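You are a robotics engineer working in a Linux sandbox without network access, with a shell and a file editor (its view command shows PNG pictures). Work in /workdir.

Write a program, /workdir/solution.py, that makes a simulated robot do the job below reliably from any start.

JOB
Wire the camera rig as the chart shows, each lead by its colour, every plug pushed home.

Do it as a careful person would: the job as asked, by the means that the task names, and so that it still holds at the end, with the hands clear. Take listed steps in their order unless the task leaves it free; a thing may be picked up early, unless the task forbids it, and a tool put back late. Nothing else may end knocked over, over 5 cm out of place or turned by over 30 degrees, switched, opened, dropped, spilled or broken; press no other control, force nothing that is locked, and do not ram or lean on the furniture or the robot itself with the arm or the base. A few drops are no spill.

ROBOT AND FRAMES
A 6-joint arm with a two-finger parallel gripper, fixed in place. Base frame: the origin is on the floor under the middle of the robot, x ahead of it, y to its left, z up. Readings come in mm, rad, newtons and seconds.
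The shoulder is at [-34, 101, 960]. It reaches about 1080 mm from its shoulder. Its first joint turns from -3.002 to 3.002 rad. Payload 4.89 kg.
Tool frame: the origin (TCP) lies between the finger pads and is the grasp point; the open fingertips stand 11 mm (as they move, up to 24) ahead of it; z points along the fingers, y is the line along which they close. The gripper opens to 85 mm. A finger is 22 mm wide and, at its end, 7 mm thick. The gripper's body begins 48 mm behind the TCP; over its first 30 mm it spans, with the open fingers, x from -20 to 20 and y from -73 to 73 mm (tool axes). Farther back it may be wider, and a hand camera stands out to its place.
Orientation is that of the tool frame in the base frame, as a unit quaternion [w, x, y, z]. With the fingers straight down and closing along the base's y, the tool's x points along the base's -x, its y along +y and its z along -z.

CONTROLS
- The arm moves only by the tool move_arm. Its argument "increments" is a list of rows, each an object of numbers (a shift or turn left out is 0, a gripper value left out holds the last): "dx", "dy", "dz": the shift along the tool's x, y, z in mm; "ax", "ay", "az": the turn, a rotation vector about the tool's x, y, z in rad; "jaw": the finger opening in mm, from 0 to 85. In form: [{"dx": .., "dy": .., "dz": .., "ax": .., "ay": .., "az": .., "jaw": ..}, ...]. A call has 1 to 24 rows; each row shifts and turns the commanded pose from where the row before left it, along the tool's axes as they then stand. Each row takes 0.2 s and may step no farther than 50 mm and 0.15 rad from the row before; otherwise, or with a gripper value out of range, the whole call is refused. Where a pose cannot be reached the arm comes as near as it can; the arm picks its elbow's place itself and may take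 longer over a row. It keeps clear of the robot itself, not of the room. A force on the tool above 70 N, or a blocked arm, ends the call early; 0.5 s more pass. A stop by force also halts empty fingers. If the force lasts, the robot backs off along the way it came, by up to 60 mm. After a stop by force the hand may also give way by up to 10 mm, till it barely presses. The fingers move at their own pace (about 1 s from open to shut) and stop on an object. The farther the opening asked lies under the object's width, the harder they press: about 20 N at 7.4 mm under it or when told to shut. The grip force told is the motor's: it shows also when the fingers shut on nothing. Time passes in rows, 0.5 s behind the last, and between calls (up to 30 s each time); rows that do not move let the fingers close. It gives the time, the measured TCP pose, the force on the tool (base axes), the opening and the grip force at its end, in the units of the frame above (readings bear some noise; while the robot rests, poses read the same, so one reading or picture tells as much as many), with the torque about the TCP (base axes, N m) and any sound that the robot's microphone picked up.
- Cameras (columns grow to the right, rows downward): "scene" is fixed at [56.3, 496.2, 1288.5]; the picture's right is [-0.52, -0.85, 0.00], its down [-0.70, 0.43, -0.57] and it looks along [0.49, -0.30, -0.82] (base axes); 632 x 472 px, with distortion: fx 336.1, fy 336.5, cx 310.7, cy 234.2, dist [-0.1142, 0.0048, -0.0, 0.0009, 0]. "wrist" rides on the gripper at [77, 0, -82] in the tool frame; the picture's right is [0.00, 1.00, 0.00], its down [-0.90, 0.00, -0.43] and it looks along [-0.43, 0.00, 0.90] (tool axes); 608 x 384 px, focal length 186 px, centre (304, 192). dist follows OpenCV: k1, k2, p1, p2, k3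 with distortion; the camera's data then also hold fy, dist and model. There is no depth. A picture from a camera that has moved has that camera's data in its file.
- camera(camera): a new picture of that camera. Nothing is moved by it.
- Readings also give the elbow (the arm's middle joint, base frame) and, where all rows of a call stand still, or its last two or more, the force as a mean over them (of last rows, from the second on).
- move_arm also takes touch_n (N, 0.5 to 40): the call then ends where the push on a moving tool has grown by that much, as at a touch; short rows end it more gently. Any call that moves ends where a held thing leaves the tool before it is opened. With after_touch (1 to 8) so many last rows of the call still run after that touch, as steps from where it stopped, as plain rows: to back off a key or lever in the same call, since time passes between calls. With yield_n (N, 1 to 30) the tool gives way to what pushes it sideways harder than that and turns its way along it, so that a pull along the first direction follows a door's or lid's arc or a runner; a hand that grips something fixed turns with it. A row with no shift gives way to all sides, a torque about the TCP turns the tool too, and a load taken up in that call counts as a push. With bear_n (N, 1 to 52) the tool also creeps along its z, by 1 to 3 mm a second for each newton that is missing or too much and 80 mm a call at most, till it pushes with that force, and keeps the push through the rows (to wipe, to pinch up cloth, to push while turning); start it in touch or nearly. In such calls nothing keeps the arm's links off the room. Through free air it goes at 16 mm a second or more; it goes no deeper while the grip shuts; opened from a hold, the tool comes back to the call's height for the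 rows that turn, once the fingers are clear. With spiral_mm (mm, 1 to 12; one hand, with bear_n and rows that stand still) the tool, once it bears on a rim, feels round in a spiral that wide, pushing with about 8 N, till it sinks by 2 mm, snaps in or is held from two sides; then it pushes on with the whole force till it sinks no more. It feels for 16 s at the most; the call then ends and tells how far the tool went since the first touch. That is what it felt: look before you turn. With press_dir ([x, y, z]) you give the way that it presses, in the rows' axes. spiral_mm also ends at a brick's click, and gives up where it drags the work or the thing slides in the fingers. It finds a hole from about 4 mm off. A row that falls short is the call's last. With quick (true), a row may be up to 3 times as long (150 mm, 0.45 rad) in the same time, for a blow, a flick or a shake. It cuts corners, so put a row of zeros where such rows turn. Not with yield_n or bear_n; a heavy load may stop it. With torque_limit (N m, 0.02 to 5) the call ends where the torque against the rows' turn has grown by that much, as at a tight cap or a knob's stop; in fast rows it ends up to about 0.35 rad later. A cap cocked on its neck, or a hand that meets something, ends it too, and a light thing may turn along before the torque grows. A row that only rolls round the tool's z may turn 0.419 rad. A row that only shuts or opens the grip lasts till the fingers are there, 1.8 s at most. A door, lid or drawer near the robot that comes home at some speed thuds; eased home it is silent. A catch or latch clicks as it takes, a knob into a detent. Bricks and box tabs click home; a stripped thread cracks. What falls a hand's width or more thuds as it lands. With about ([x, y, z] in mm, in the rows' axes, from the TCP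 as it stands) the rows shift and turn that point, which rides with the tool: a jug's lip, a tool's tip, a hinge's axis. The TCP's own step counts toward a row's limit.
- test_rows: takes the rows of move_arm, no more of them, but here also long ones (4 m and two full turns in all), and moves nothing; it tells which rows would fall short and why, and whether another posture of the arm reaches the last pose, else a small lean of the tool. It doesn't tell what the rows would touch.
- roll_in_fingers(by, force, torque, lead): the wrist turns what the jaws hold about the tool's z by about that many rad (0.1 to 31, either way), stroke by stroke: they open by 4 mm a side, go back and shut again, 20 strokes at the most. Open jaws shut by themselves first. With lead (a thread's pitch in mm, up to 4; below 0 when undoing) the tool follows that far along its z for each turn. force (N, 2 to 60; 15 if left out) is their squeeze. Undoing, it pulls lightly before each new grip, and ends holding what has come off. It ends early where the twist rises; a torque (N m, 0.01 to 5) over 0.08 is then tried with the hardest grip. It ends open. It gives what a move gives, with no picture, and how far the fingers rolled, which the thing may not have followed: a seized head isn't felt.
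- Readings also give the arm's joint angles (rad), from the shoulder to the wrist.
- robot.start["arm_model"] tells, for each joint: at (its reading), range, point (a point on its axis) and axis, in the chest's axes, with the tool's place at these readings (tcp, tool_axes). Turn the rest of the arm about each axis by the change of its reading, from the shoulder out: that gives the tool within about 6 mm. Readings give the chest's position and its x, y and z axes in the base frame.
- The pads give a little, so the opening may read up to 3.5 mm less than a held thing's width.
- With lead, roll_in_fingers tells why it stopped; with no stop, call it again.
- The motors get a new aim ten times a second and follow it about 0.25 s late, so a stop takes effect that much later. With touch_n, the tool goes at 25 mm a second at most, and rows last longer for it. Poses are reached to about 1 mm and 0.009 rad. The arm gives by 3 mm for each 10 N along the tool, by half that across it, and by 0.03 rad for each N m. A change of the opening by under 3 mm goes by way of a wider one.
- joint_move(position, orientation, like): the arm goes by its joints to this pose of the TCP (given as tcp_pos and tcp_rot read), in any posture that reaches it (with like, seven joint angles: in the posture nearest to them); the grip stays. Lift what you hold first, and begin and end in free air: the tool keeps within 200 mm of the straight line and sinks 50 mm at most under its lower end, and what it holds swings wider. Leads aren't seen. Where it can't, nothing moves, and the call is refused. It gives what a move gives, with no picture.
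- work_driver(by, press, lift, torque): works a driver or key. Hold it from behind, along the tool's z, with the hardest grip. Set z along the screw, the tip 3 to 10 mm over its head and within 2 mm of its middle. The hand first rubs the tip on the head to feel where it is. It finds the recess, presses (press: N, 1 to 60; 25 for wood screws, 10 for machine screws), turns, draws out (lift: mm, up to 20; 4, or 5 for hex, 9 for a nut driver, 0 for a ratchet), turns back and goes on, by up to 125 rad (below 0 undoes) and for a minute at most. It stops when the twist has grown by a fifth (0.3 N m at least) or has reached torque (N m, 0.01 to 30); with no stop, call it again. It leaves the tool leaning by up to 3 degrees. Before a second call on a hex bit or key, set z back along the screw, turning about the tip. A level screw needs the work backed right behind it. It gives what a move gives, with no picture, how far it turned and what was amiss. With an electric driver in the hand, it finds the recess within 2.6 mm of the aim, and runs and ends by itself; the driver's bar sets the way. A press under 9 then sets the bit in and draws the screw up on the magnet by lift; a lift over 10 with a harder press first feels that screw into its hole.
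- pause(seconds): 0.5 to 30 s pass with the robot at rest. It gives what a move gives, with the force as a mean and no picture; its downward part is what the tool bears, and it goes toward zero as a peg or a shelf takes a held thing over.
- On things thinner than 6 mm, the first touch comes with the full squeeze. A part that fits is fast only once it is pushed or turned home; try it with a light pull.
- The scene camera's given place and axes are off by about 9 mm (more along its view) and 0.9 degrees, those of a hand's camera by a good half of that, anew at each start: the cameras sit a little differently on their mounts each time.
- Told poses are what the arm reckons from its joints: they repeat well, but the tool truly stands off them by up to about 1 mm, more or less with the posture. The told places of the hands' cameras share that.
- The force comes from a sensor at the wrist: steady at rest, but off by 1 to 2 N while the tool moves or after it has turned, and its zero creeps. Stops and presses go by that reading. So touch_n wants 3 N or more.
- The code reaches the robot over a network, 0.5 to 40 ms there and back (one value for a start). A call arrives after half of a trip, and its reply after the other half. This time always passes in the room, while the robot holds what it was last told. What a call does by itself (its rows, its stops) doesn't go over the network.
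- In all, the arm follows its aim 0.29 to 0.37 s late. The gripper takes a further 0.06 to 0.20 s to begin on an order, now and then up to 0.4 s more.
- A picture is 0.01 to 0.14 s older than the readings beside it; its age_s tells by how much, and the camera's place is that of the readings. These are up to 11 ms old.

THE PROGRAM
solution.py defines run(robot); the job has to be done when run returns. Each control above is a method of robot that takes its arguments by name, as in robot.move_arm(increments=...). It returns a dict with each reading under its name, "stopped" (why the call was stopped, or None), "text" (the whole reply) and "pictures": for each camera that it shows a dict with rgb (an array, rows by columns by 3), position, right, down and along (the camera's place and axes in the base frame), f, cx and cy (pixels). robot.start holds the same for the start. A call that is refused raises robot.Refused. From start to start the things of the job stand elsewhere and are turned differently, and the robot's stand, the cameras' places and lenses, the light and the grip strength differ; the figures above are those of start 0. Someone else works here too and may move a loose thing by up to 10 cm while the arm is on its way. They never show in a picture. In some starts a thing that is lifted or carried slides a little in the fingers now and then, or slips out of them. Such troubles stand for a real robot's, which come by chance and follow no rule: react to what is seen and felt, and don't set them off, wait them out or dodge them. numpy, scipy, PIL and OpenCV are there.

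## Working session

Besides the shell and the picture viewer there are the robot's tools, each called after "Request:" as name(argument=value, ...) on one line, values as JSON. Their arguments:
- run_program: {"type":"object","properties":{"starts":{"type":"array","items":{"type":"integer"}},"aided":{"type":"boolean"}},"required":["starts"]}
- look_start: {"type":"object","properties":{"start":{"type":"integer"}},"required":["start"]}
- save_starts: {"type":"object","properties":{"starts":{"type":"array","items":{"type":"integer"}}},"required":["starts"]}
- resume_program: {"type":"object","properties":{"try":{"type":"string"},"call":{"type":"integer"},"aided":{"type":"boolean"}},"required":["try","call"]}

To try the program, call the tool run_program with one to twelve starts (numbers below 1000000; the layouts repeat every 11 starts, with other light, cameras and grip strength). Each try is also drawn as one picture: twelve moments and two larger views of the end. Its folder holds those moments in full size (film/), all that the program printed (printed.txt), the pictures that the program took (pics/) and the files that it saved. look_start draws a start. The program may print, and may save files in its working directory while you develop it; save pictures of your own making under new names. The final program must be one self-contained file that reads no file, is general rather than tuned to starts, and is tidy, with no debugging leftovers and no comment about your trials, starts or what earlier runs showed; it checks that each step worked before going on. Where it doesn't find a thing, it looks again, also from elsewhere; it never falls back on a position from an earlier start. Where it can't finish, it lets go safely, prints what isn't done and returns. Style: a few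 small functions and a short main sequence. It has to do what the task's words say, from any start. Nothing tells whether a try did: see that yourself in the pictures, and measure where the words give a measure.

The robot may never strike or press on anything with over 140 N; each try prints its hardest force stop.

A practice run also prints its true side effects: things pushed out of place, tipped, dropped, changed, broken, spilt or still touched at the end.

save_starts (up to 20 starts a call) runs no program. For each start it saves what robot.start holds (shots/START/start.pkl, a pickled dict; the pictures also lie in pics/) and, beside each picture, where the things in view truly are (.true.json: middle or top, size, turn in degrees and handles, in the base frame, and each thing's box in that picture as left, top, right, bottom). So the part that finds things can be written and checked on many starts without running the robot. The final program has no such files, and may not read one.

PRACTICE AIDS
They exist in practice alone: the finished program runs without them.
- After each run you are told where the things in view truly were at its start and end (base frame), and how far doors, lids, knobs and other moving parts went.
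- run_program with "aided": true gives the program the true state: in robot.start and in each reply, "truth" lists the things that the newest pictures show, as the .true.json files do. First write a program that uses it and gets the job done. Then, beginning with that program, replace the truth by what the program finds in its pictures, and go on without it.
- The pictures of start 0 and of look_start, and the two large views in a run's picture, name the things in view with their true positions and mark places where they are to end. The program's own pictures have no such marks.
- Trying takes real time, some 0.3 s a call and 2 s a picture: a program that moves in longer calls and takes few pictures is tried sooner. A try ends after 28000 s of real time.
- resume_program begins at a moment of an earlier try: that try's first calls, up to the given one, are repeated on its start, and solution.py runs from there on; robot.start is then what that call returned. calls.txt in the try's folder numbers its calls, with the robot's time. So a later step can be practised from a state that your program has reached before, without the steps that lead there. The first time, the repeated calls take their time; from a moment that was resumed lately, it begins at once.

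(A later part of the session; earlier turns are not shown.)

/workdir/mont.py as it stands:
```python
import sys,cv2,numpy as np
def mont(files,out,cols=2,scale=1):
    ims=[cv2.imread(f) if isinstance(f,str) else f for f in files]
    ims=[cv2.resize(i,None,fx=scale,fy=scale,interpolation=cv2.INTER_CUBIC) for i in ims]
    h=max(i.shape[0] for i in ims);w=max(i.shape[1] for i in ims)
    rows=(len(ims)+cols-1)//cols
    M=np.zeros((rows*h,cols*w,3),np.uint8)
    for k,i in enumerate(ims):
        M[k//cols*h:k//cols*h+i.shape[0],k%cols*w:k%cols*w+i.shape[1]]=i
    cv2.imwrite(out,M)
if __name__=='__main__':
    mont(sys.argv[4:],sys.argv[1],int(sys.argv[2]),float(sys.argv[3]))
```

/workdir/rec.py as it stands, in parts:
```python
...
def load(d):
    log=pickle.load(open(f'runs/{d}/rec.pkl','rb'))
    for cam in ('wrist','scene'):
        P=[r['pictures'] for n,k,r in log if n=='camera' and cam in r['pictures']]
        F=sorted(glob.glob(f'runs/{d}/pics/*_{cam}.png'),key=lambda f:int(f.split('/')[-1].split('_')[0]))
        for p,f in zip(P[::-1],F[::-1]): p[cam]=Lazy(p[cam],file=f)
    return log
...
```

```bash
cd /workdir; cat > fin2.py <<'E'
import glob,cv2,sys,numpy as np
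from mont import mont
ims=[]
for d in sys.argv[1:]:
    F=sorted(glob.glob(f'runs/{d}/pics/*_wrist.png'),key=lambda f:int(f.split('/')[-1].split('_')[0]))
    im=cv2.imread(F[-3]); im=(255*(im[30:260,140:470]/255.)**.8).astype(np.uint8); im=cv2.resize(im,None,fx=1.5,fy=1.5,interpolation=cv2.INTER_CUBIC); cv2.putText(im,d,(3,14),0,.55,(0,255,255)); ims.append(im)
mont(ims,'v/a.png',4,1)
E
python3 fin2.py $(ls runs | grep ^036); cat runs/036_start322/printed.txt; grep -v "s camera$\|s move_arm$" runs/036_start322/calls.txt | head; cat runs/036_start322/pics/$(ls runs/036_start322/pics | grep json | tail -1)
```

```text
Not done, still to be connected: green
{"position": [894.9, -145.1, 882.7], "right": [0.9959, 0.0904, 0.0035], "down": [0.0802, -0.9004, 0.4276], "along": [0.0418, -0.4256, -0.9039], "f": 186.1, "cx": 304.0, "cy": 192.0, "age_s": 0.129}
```

View /workdir/v/a.png

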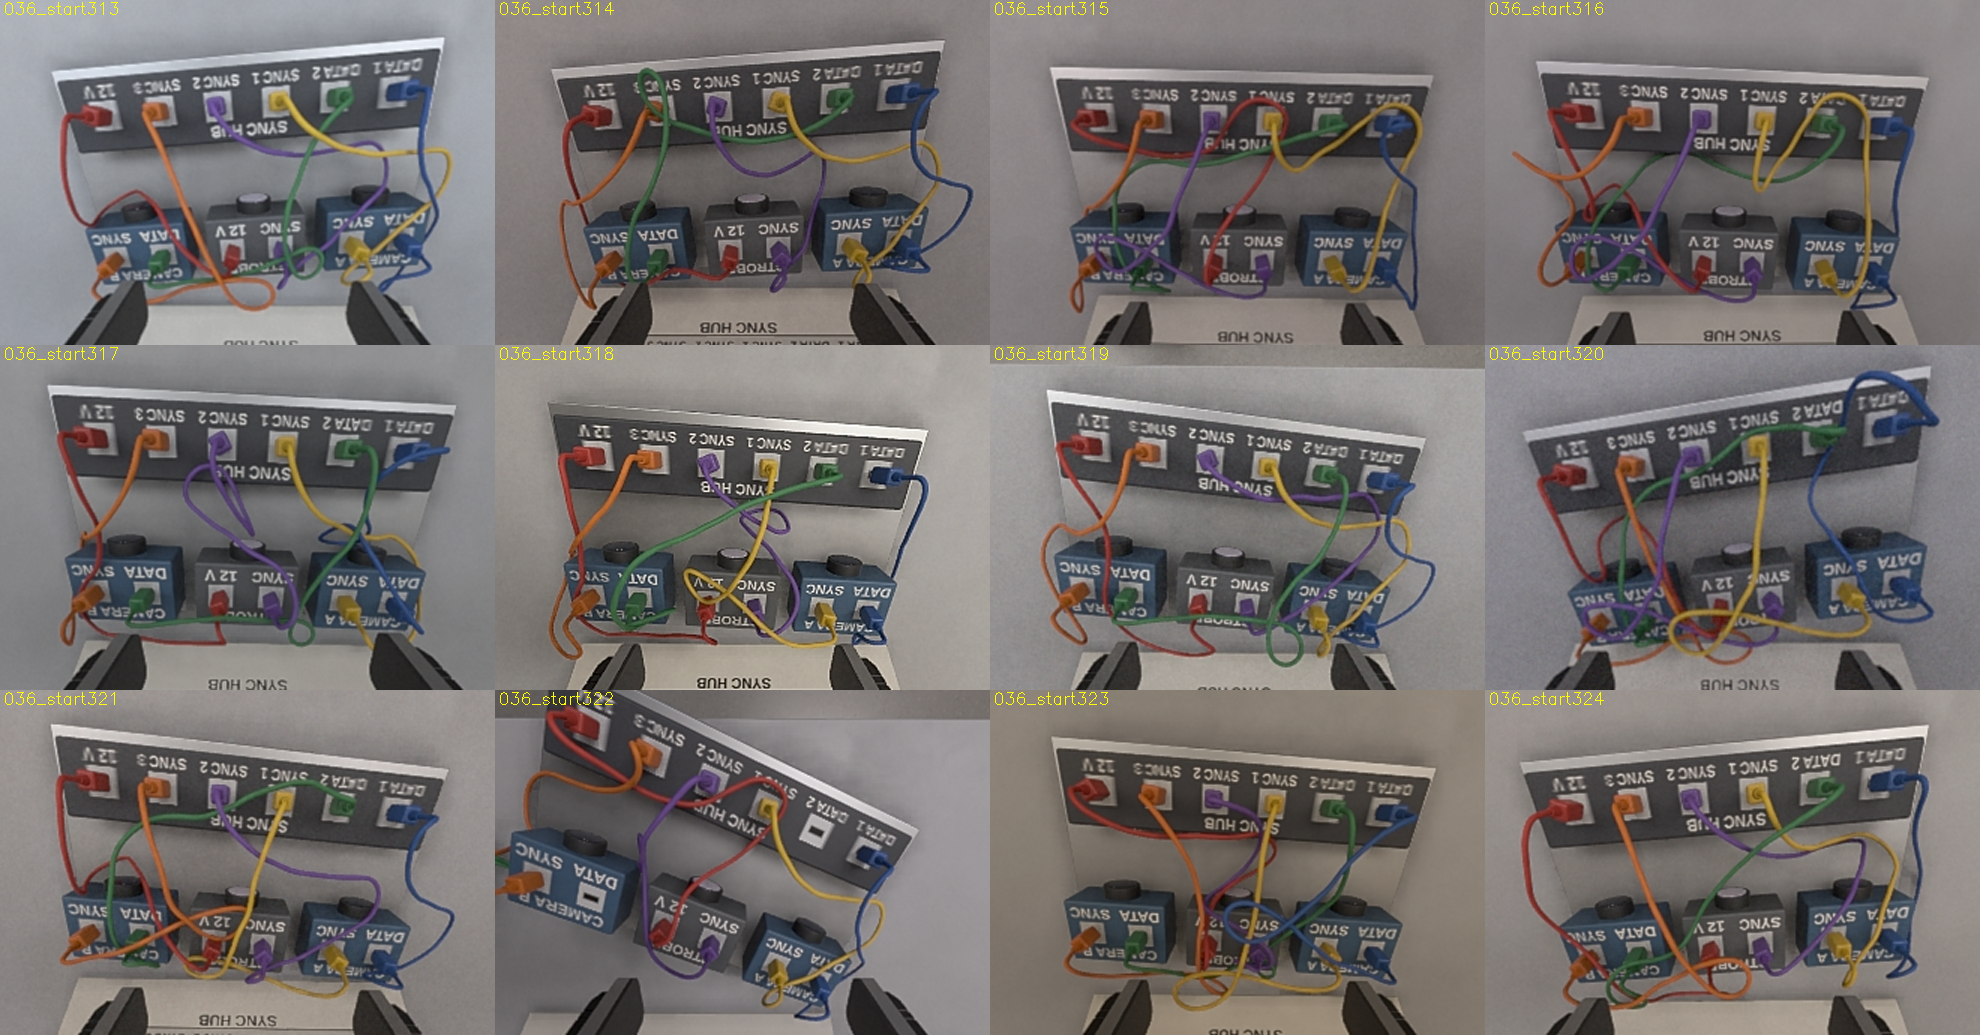

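View /workdir/runs/036_start322/film.png

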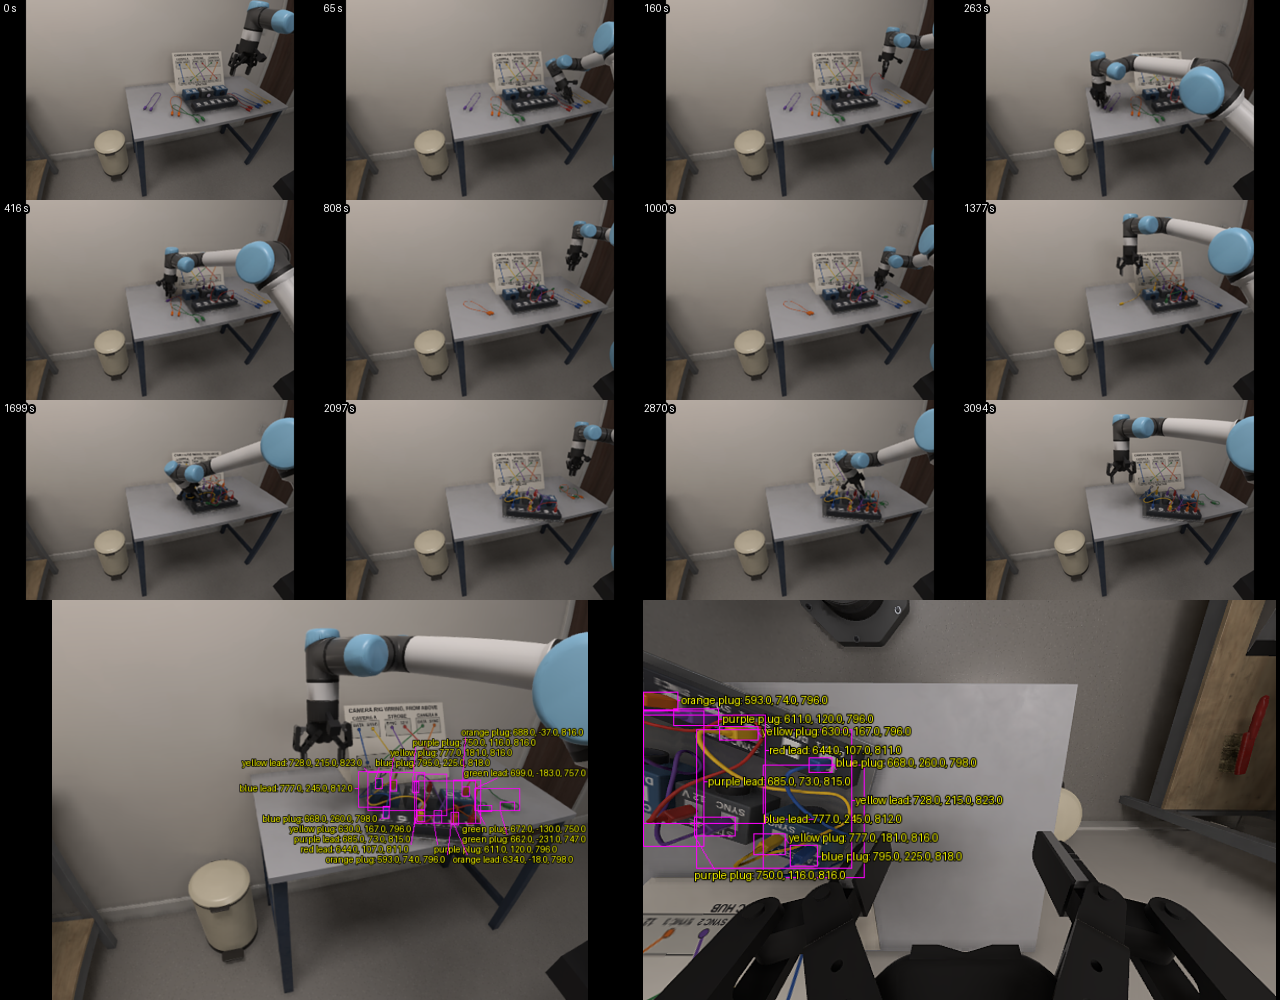

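```bash
cd /workdir; cat > seq.py <<'E'
import glob,cv2,sys,json,numpy as np
from mont import mont
d,a,b=sys.argv[1],float(sys.argv[2]),float(sys.argv[3])
F=sorted(glob.glob(f'runs/{d}/pics/*_wrist.png'),key=lambda f:int(f.split('/')[-1].split('_')[0]))
C=[l.split() for l in open(f'runs/{d}/calls.txt') if l.strip().endswith('camera')]
print(len(F),len(C))
S=[]
for f,c in zip(F[::-1],C[::-1]):
    if a<=float(c[1])<=b: S.append((int(c[0]),float(c[1]),f,json.load(open(f[:-3]+'json'))['position']))
S=S[::-1]
if len(sys.argv)>4:
    ims=[]
    for n,t,f,p in S:
        if str(n) in sys.argv[4].split(','):
            im=(255*(cv2.imread(f)/255.)**.8).astype(np.uint8); cv2.putText(im,f'{n} {t}',(3,14),0,.55,(0,255,255)); ims.append(im)
    mont(ims,'v/a.png',3,1)
else: print(' '.join('%d@%.0f(%.0f,%.0f,%.0f)'%(n,t,*p) for n,t,f,p in S))
E
python3 seq.py 036_start322 1650 2150
```

```text
383 382
803@1661(747,372,879) 806@1677(613,188,1100) 809@1685(700,335,861) 822@1715(711,377,1063) 824@1717(676,377,1020) 826@1719(700,78,1051) 828@1721(676,-222,1020) 830@1723(712,-221,1062) 839@1755(637,-64,1239) 850@1783(711,-222,1062) 852@1785(676,-223,1020) 854@1788(698,77,1052) 856@1790(675,379,1021) 858@1793(711,378,1062) 860@1802(703,-230,882) 862@1804(823,-237,884) 864@1814(750,-172,893) 869@1820(753,-168,868) 873@1825(747,-148,868) 878@1835(635,-152,1062) 880@1836(599,-152,1021) 882@1839(621,148,1052) 884@1842(599,448,1022) 886@1844(634,448,1061) 888@1854(795,-189,882) 890@1856(687,-242,883) 892@1859(760,-261,878) 895@1867(634,-152,1062) 897@1868(599,-153,1020) 899@1871(621,149,1052) 901@1873(598,448,1021) 903@1875(635,447,1062) 905@1885(820,-188,882) 907@1887(707,-232,884) 909@1890(782,-256,881) 913@1894(780,-254,848) 920@1906(830,-167,879) 925@1917(635,-153,1062) 927@1918(598,-152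,1020) 929@1920(621,148,1052) 931@1923(598,449,1020) 933@1924(635,448,1062) 935@1933(895,-145,883) 938@1940(780,-209,883) 940@1944(855,-252,877) 944@1948(852,-248,849) 951@1958(892,-238,880) 955@1965(896,-251,880) 959@1974(908,-271,880) 965@1985(634,-152,1063) 967@1987(599,-152,1020) 969@1989(620,148,1051) 971@1991(598,448,1021) 973@1993(635,447,1062) 975@2002(880,-334,882) 977@2004(776,-397,884) 979@2015(739,-308,868) 982@2020(634,-153,1062) 984@2022(599,-152,1020) 986@2024(621,148,1052) 988@2027(598,448,1020) 990@2028(635,448,1062) 992@2038(768,-301,883) 994@2039(860,-374,883) 996@2047(840,-292,883) 1001@2054(847,-304,853) 1007@2065(634,-153,1062) 1009@2067(598,-152,1020) 1011@2069(621,147,1051) 1013@2072(598,448,1020) 1015@2073(635,448,1062) 1017@2083(826,-418,883) 1019@2085(714,-373,884) 1022@2098(635,-152,1062) 1024@2100(598,-152,1020) 1026@2102(622,149,1051) 1028@2104(599,447,1020) 1030@2106(634,448,1062) 1033@2116(708,-247,883) 1035@2118(792,-332,885) 1037@2126(775,-242,883) 1048@2143(635,-152,1061) 1050@2144(599,-152,1020) 1052@2146(621,148,1051) 1054@2149(598,448,1020)
```

```bash
cd /workdir; python3 seq.py 036_start322 1650 2150 826,828,839,850,854,862,882,886,899; sed -n 831,850p runs/036_start322/calls.txt | tr '\n' ';'
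```

```text
383 382
831 1730.9 s move_arm;832 1734.5 s move_arm;833 1736.1 s move_arm;834 1737.6 s move_arm;835 1743.0 s move_arm;836 1748.4 s move_arm;837 1753.8 s move_arm;838 1754.9 s move_arm;839 1754.9 s camera;840 1757.7 s move_arm;841 1758.7 s move_arm;842 1764.2 s move_arm;843 1769.6 s move_arm;844 1773.0 s move_arm;845 1774.2 s move_arm;846 1775.7 s move_arm;847 1777.3 s move_arm;848 1781.5 s move_arm;849 1783.3 s move_arm;850 1783.3 s camera;
```

View /workdir/v/a.png

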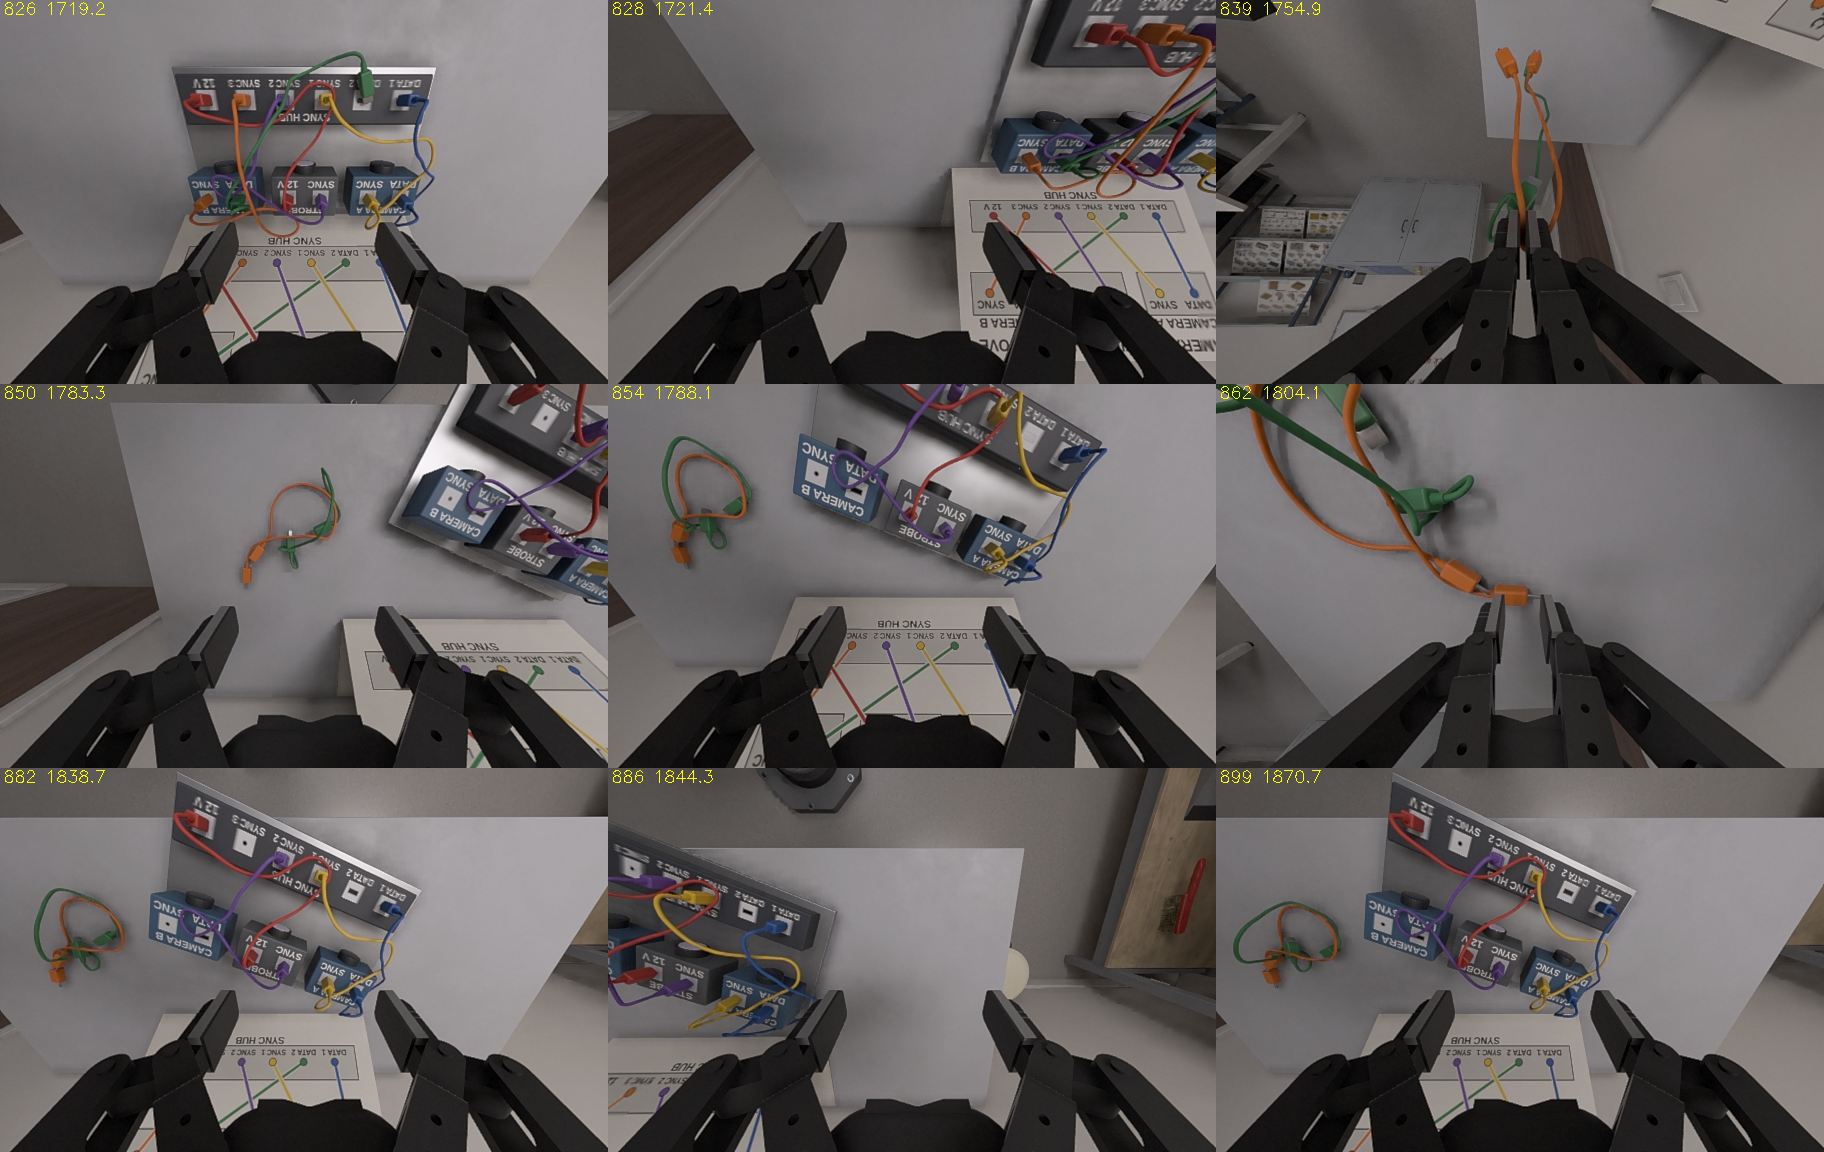

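```bash
cd /workdir; python3 seq.py 036_start322 1380 1725
```

```text
383 382
665@1381(698,79,1052) 667@1383(676,-222,1020) 669@1385(711,-222,1062) 671@1393(742,420,884) 673@1395(859,450,884) 675@1399(813,389,909) 679@1403(813,389,879) 682@1423(612,113,1100) 684@1426(568,104,864) 699@1457(567,103,864) 713@1493(712,378,1062) 715@1494(676,378,1020) 717@1497(698,78,1051) 719@1499(676,-222,1021) 721@1501(712,-222,1062) 723@1507(614,-284,883) 725@1509(574,-171,884) 727@1512(653,-206,906) 731@1516(654,-206,876) 737@1529(712,-223,1062) 739@1531(676,-222,1021) 741@1533(700,78,1052) 743@1536(677,377,1022) 745@1539(711,379,1062) 747@1548(642,-328,883) 749@1550(588,-222,885) 751@1554(684,-240,901) 755@1558(684,-240,870) 760@1577(650,290,1242) 765@1593(830,344,908) 778@1623(712,377,1063) 780@1625(676,378,1020) 782@1627(699,78,1052) 784@1630(676,-222,1020) 786@1631(712,-223,1062) 788@1639(667,342,886) 790@1642(753,425,884) 792@1645(677,418,879) 796@1649(677,417,849) 803@1661(747,372,879) 806@1677(613,188,1100) 809@1685(700,335,861) 822@1715(711,377,1063) 824@1717(676,377,1020) 826@1719(700,78,1051) 828@1721(676,-222,1020) 830@1723(712,-221,1062)
```

```bash
cd /workdir; python3 seq.py 036_start322 1380 1725 665,717,741,782,806,809
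```

```text
383 382
```

View /workdir/v/a.png

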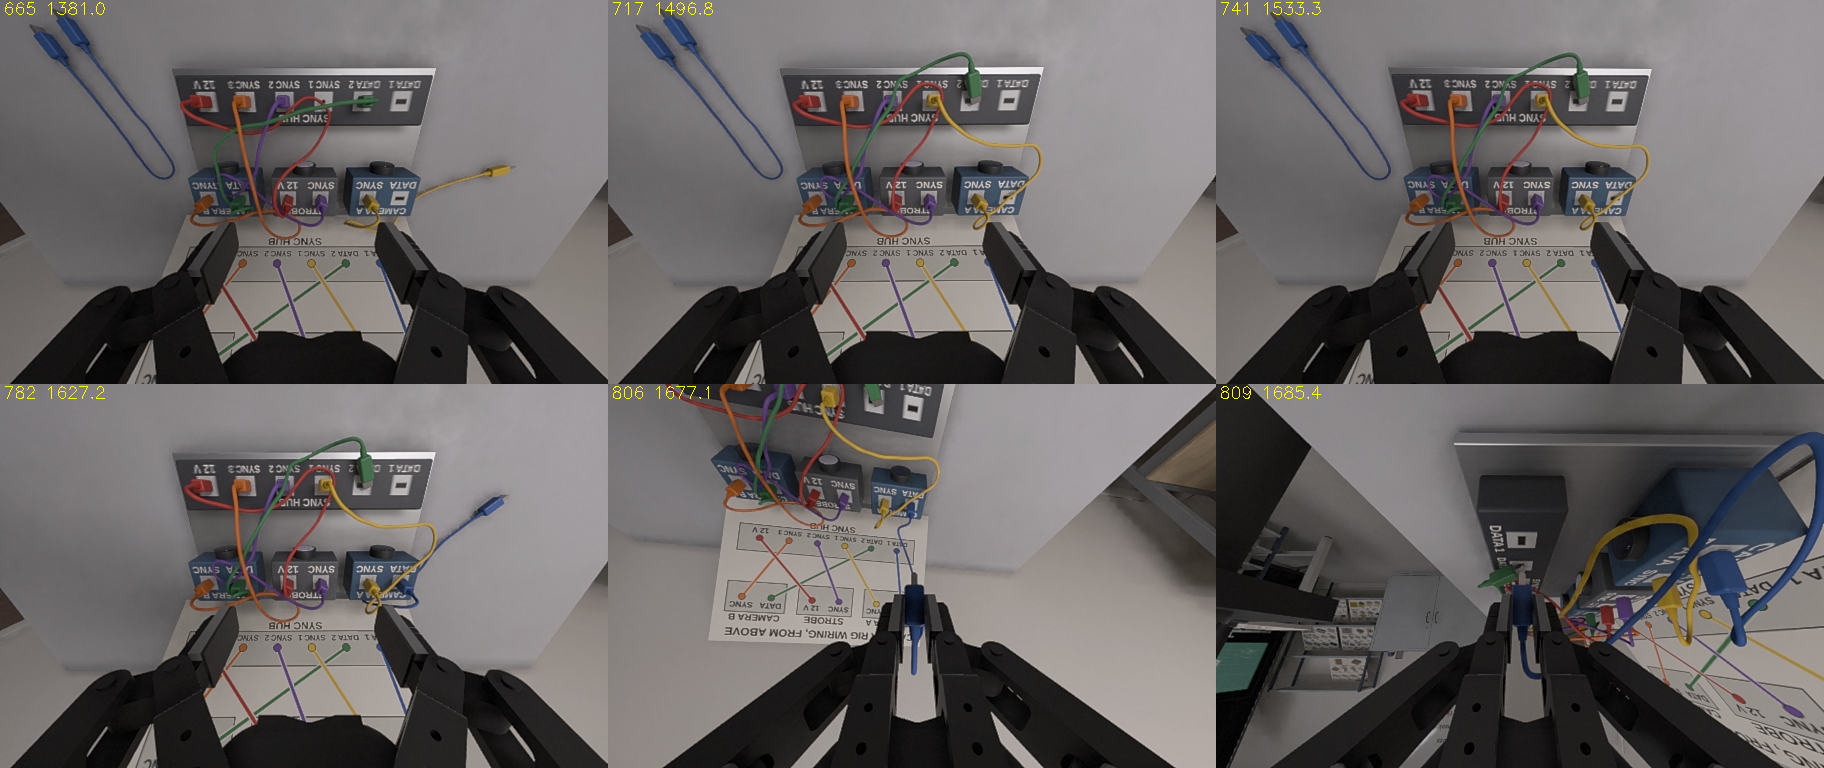

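```bash
cd /workdir; cmp solution.py runs/036_start324/solution.py && echo identical; grep -c "DEV\|truth\|open(" solution.py
```

```text
identical
0
```

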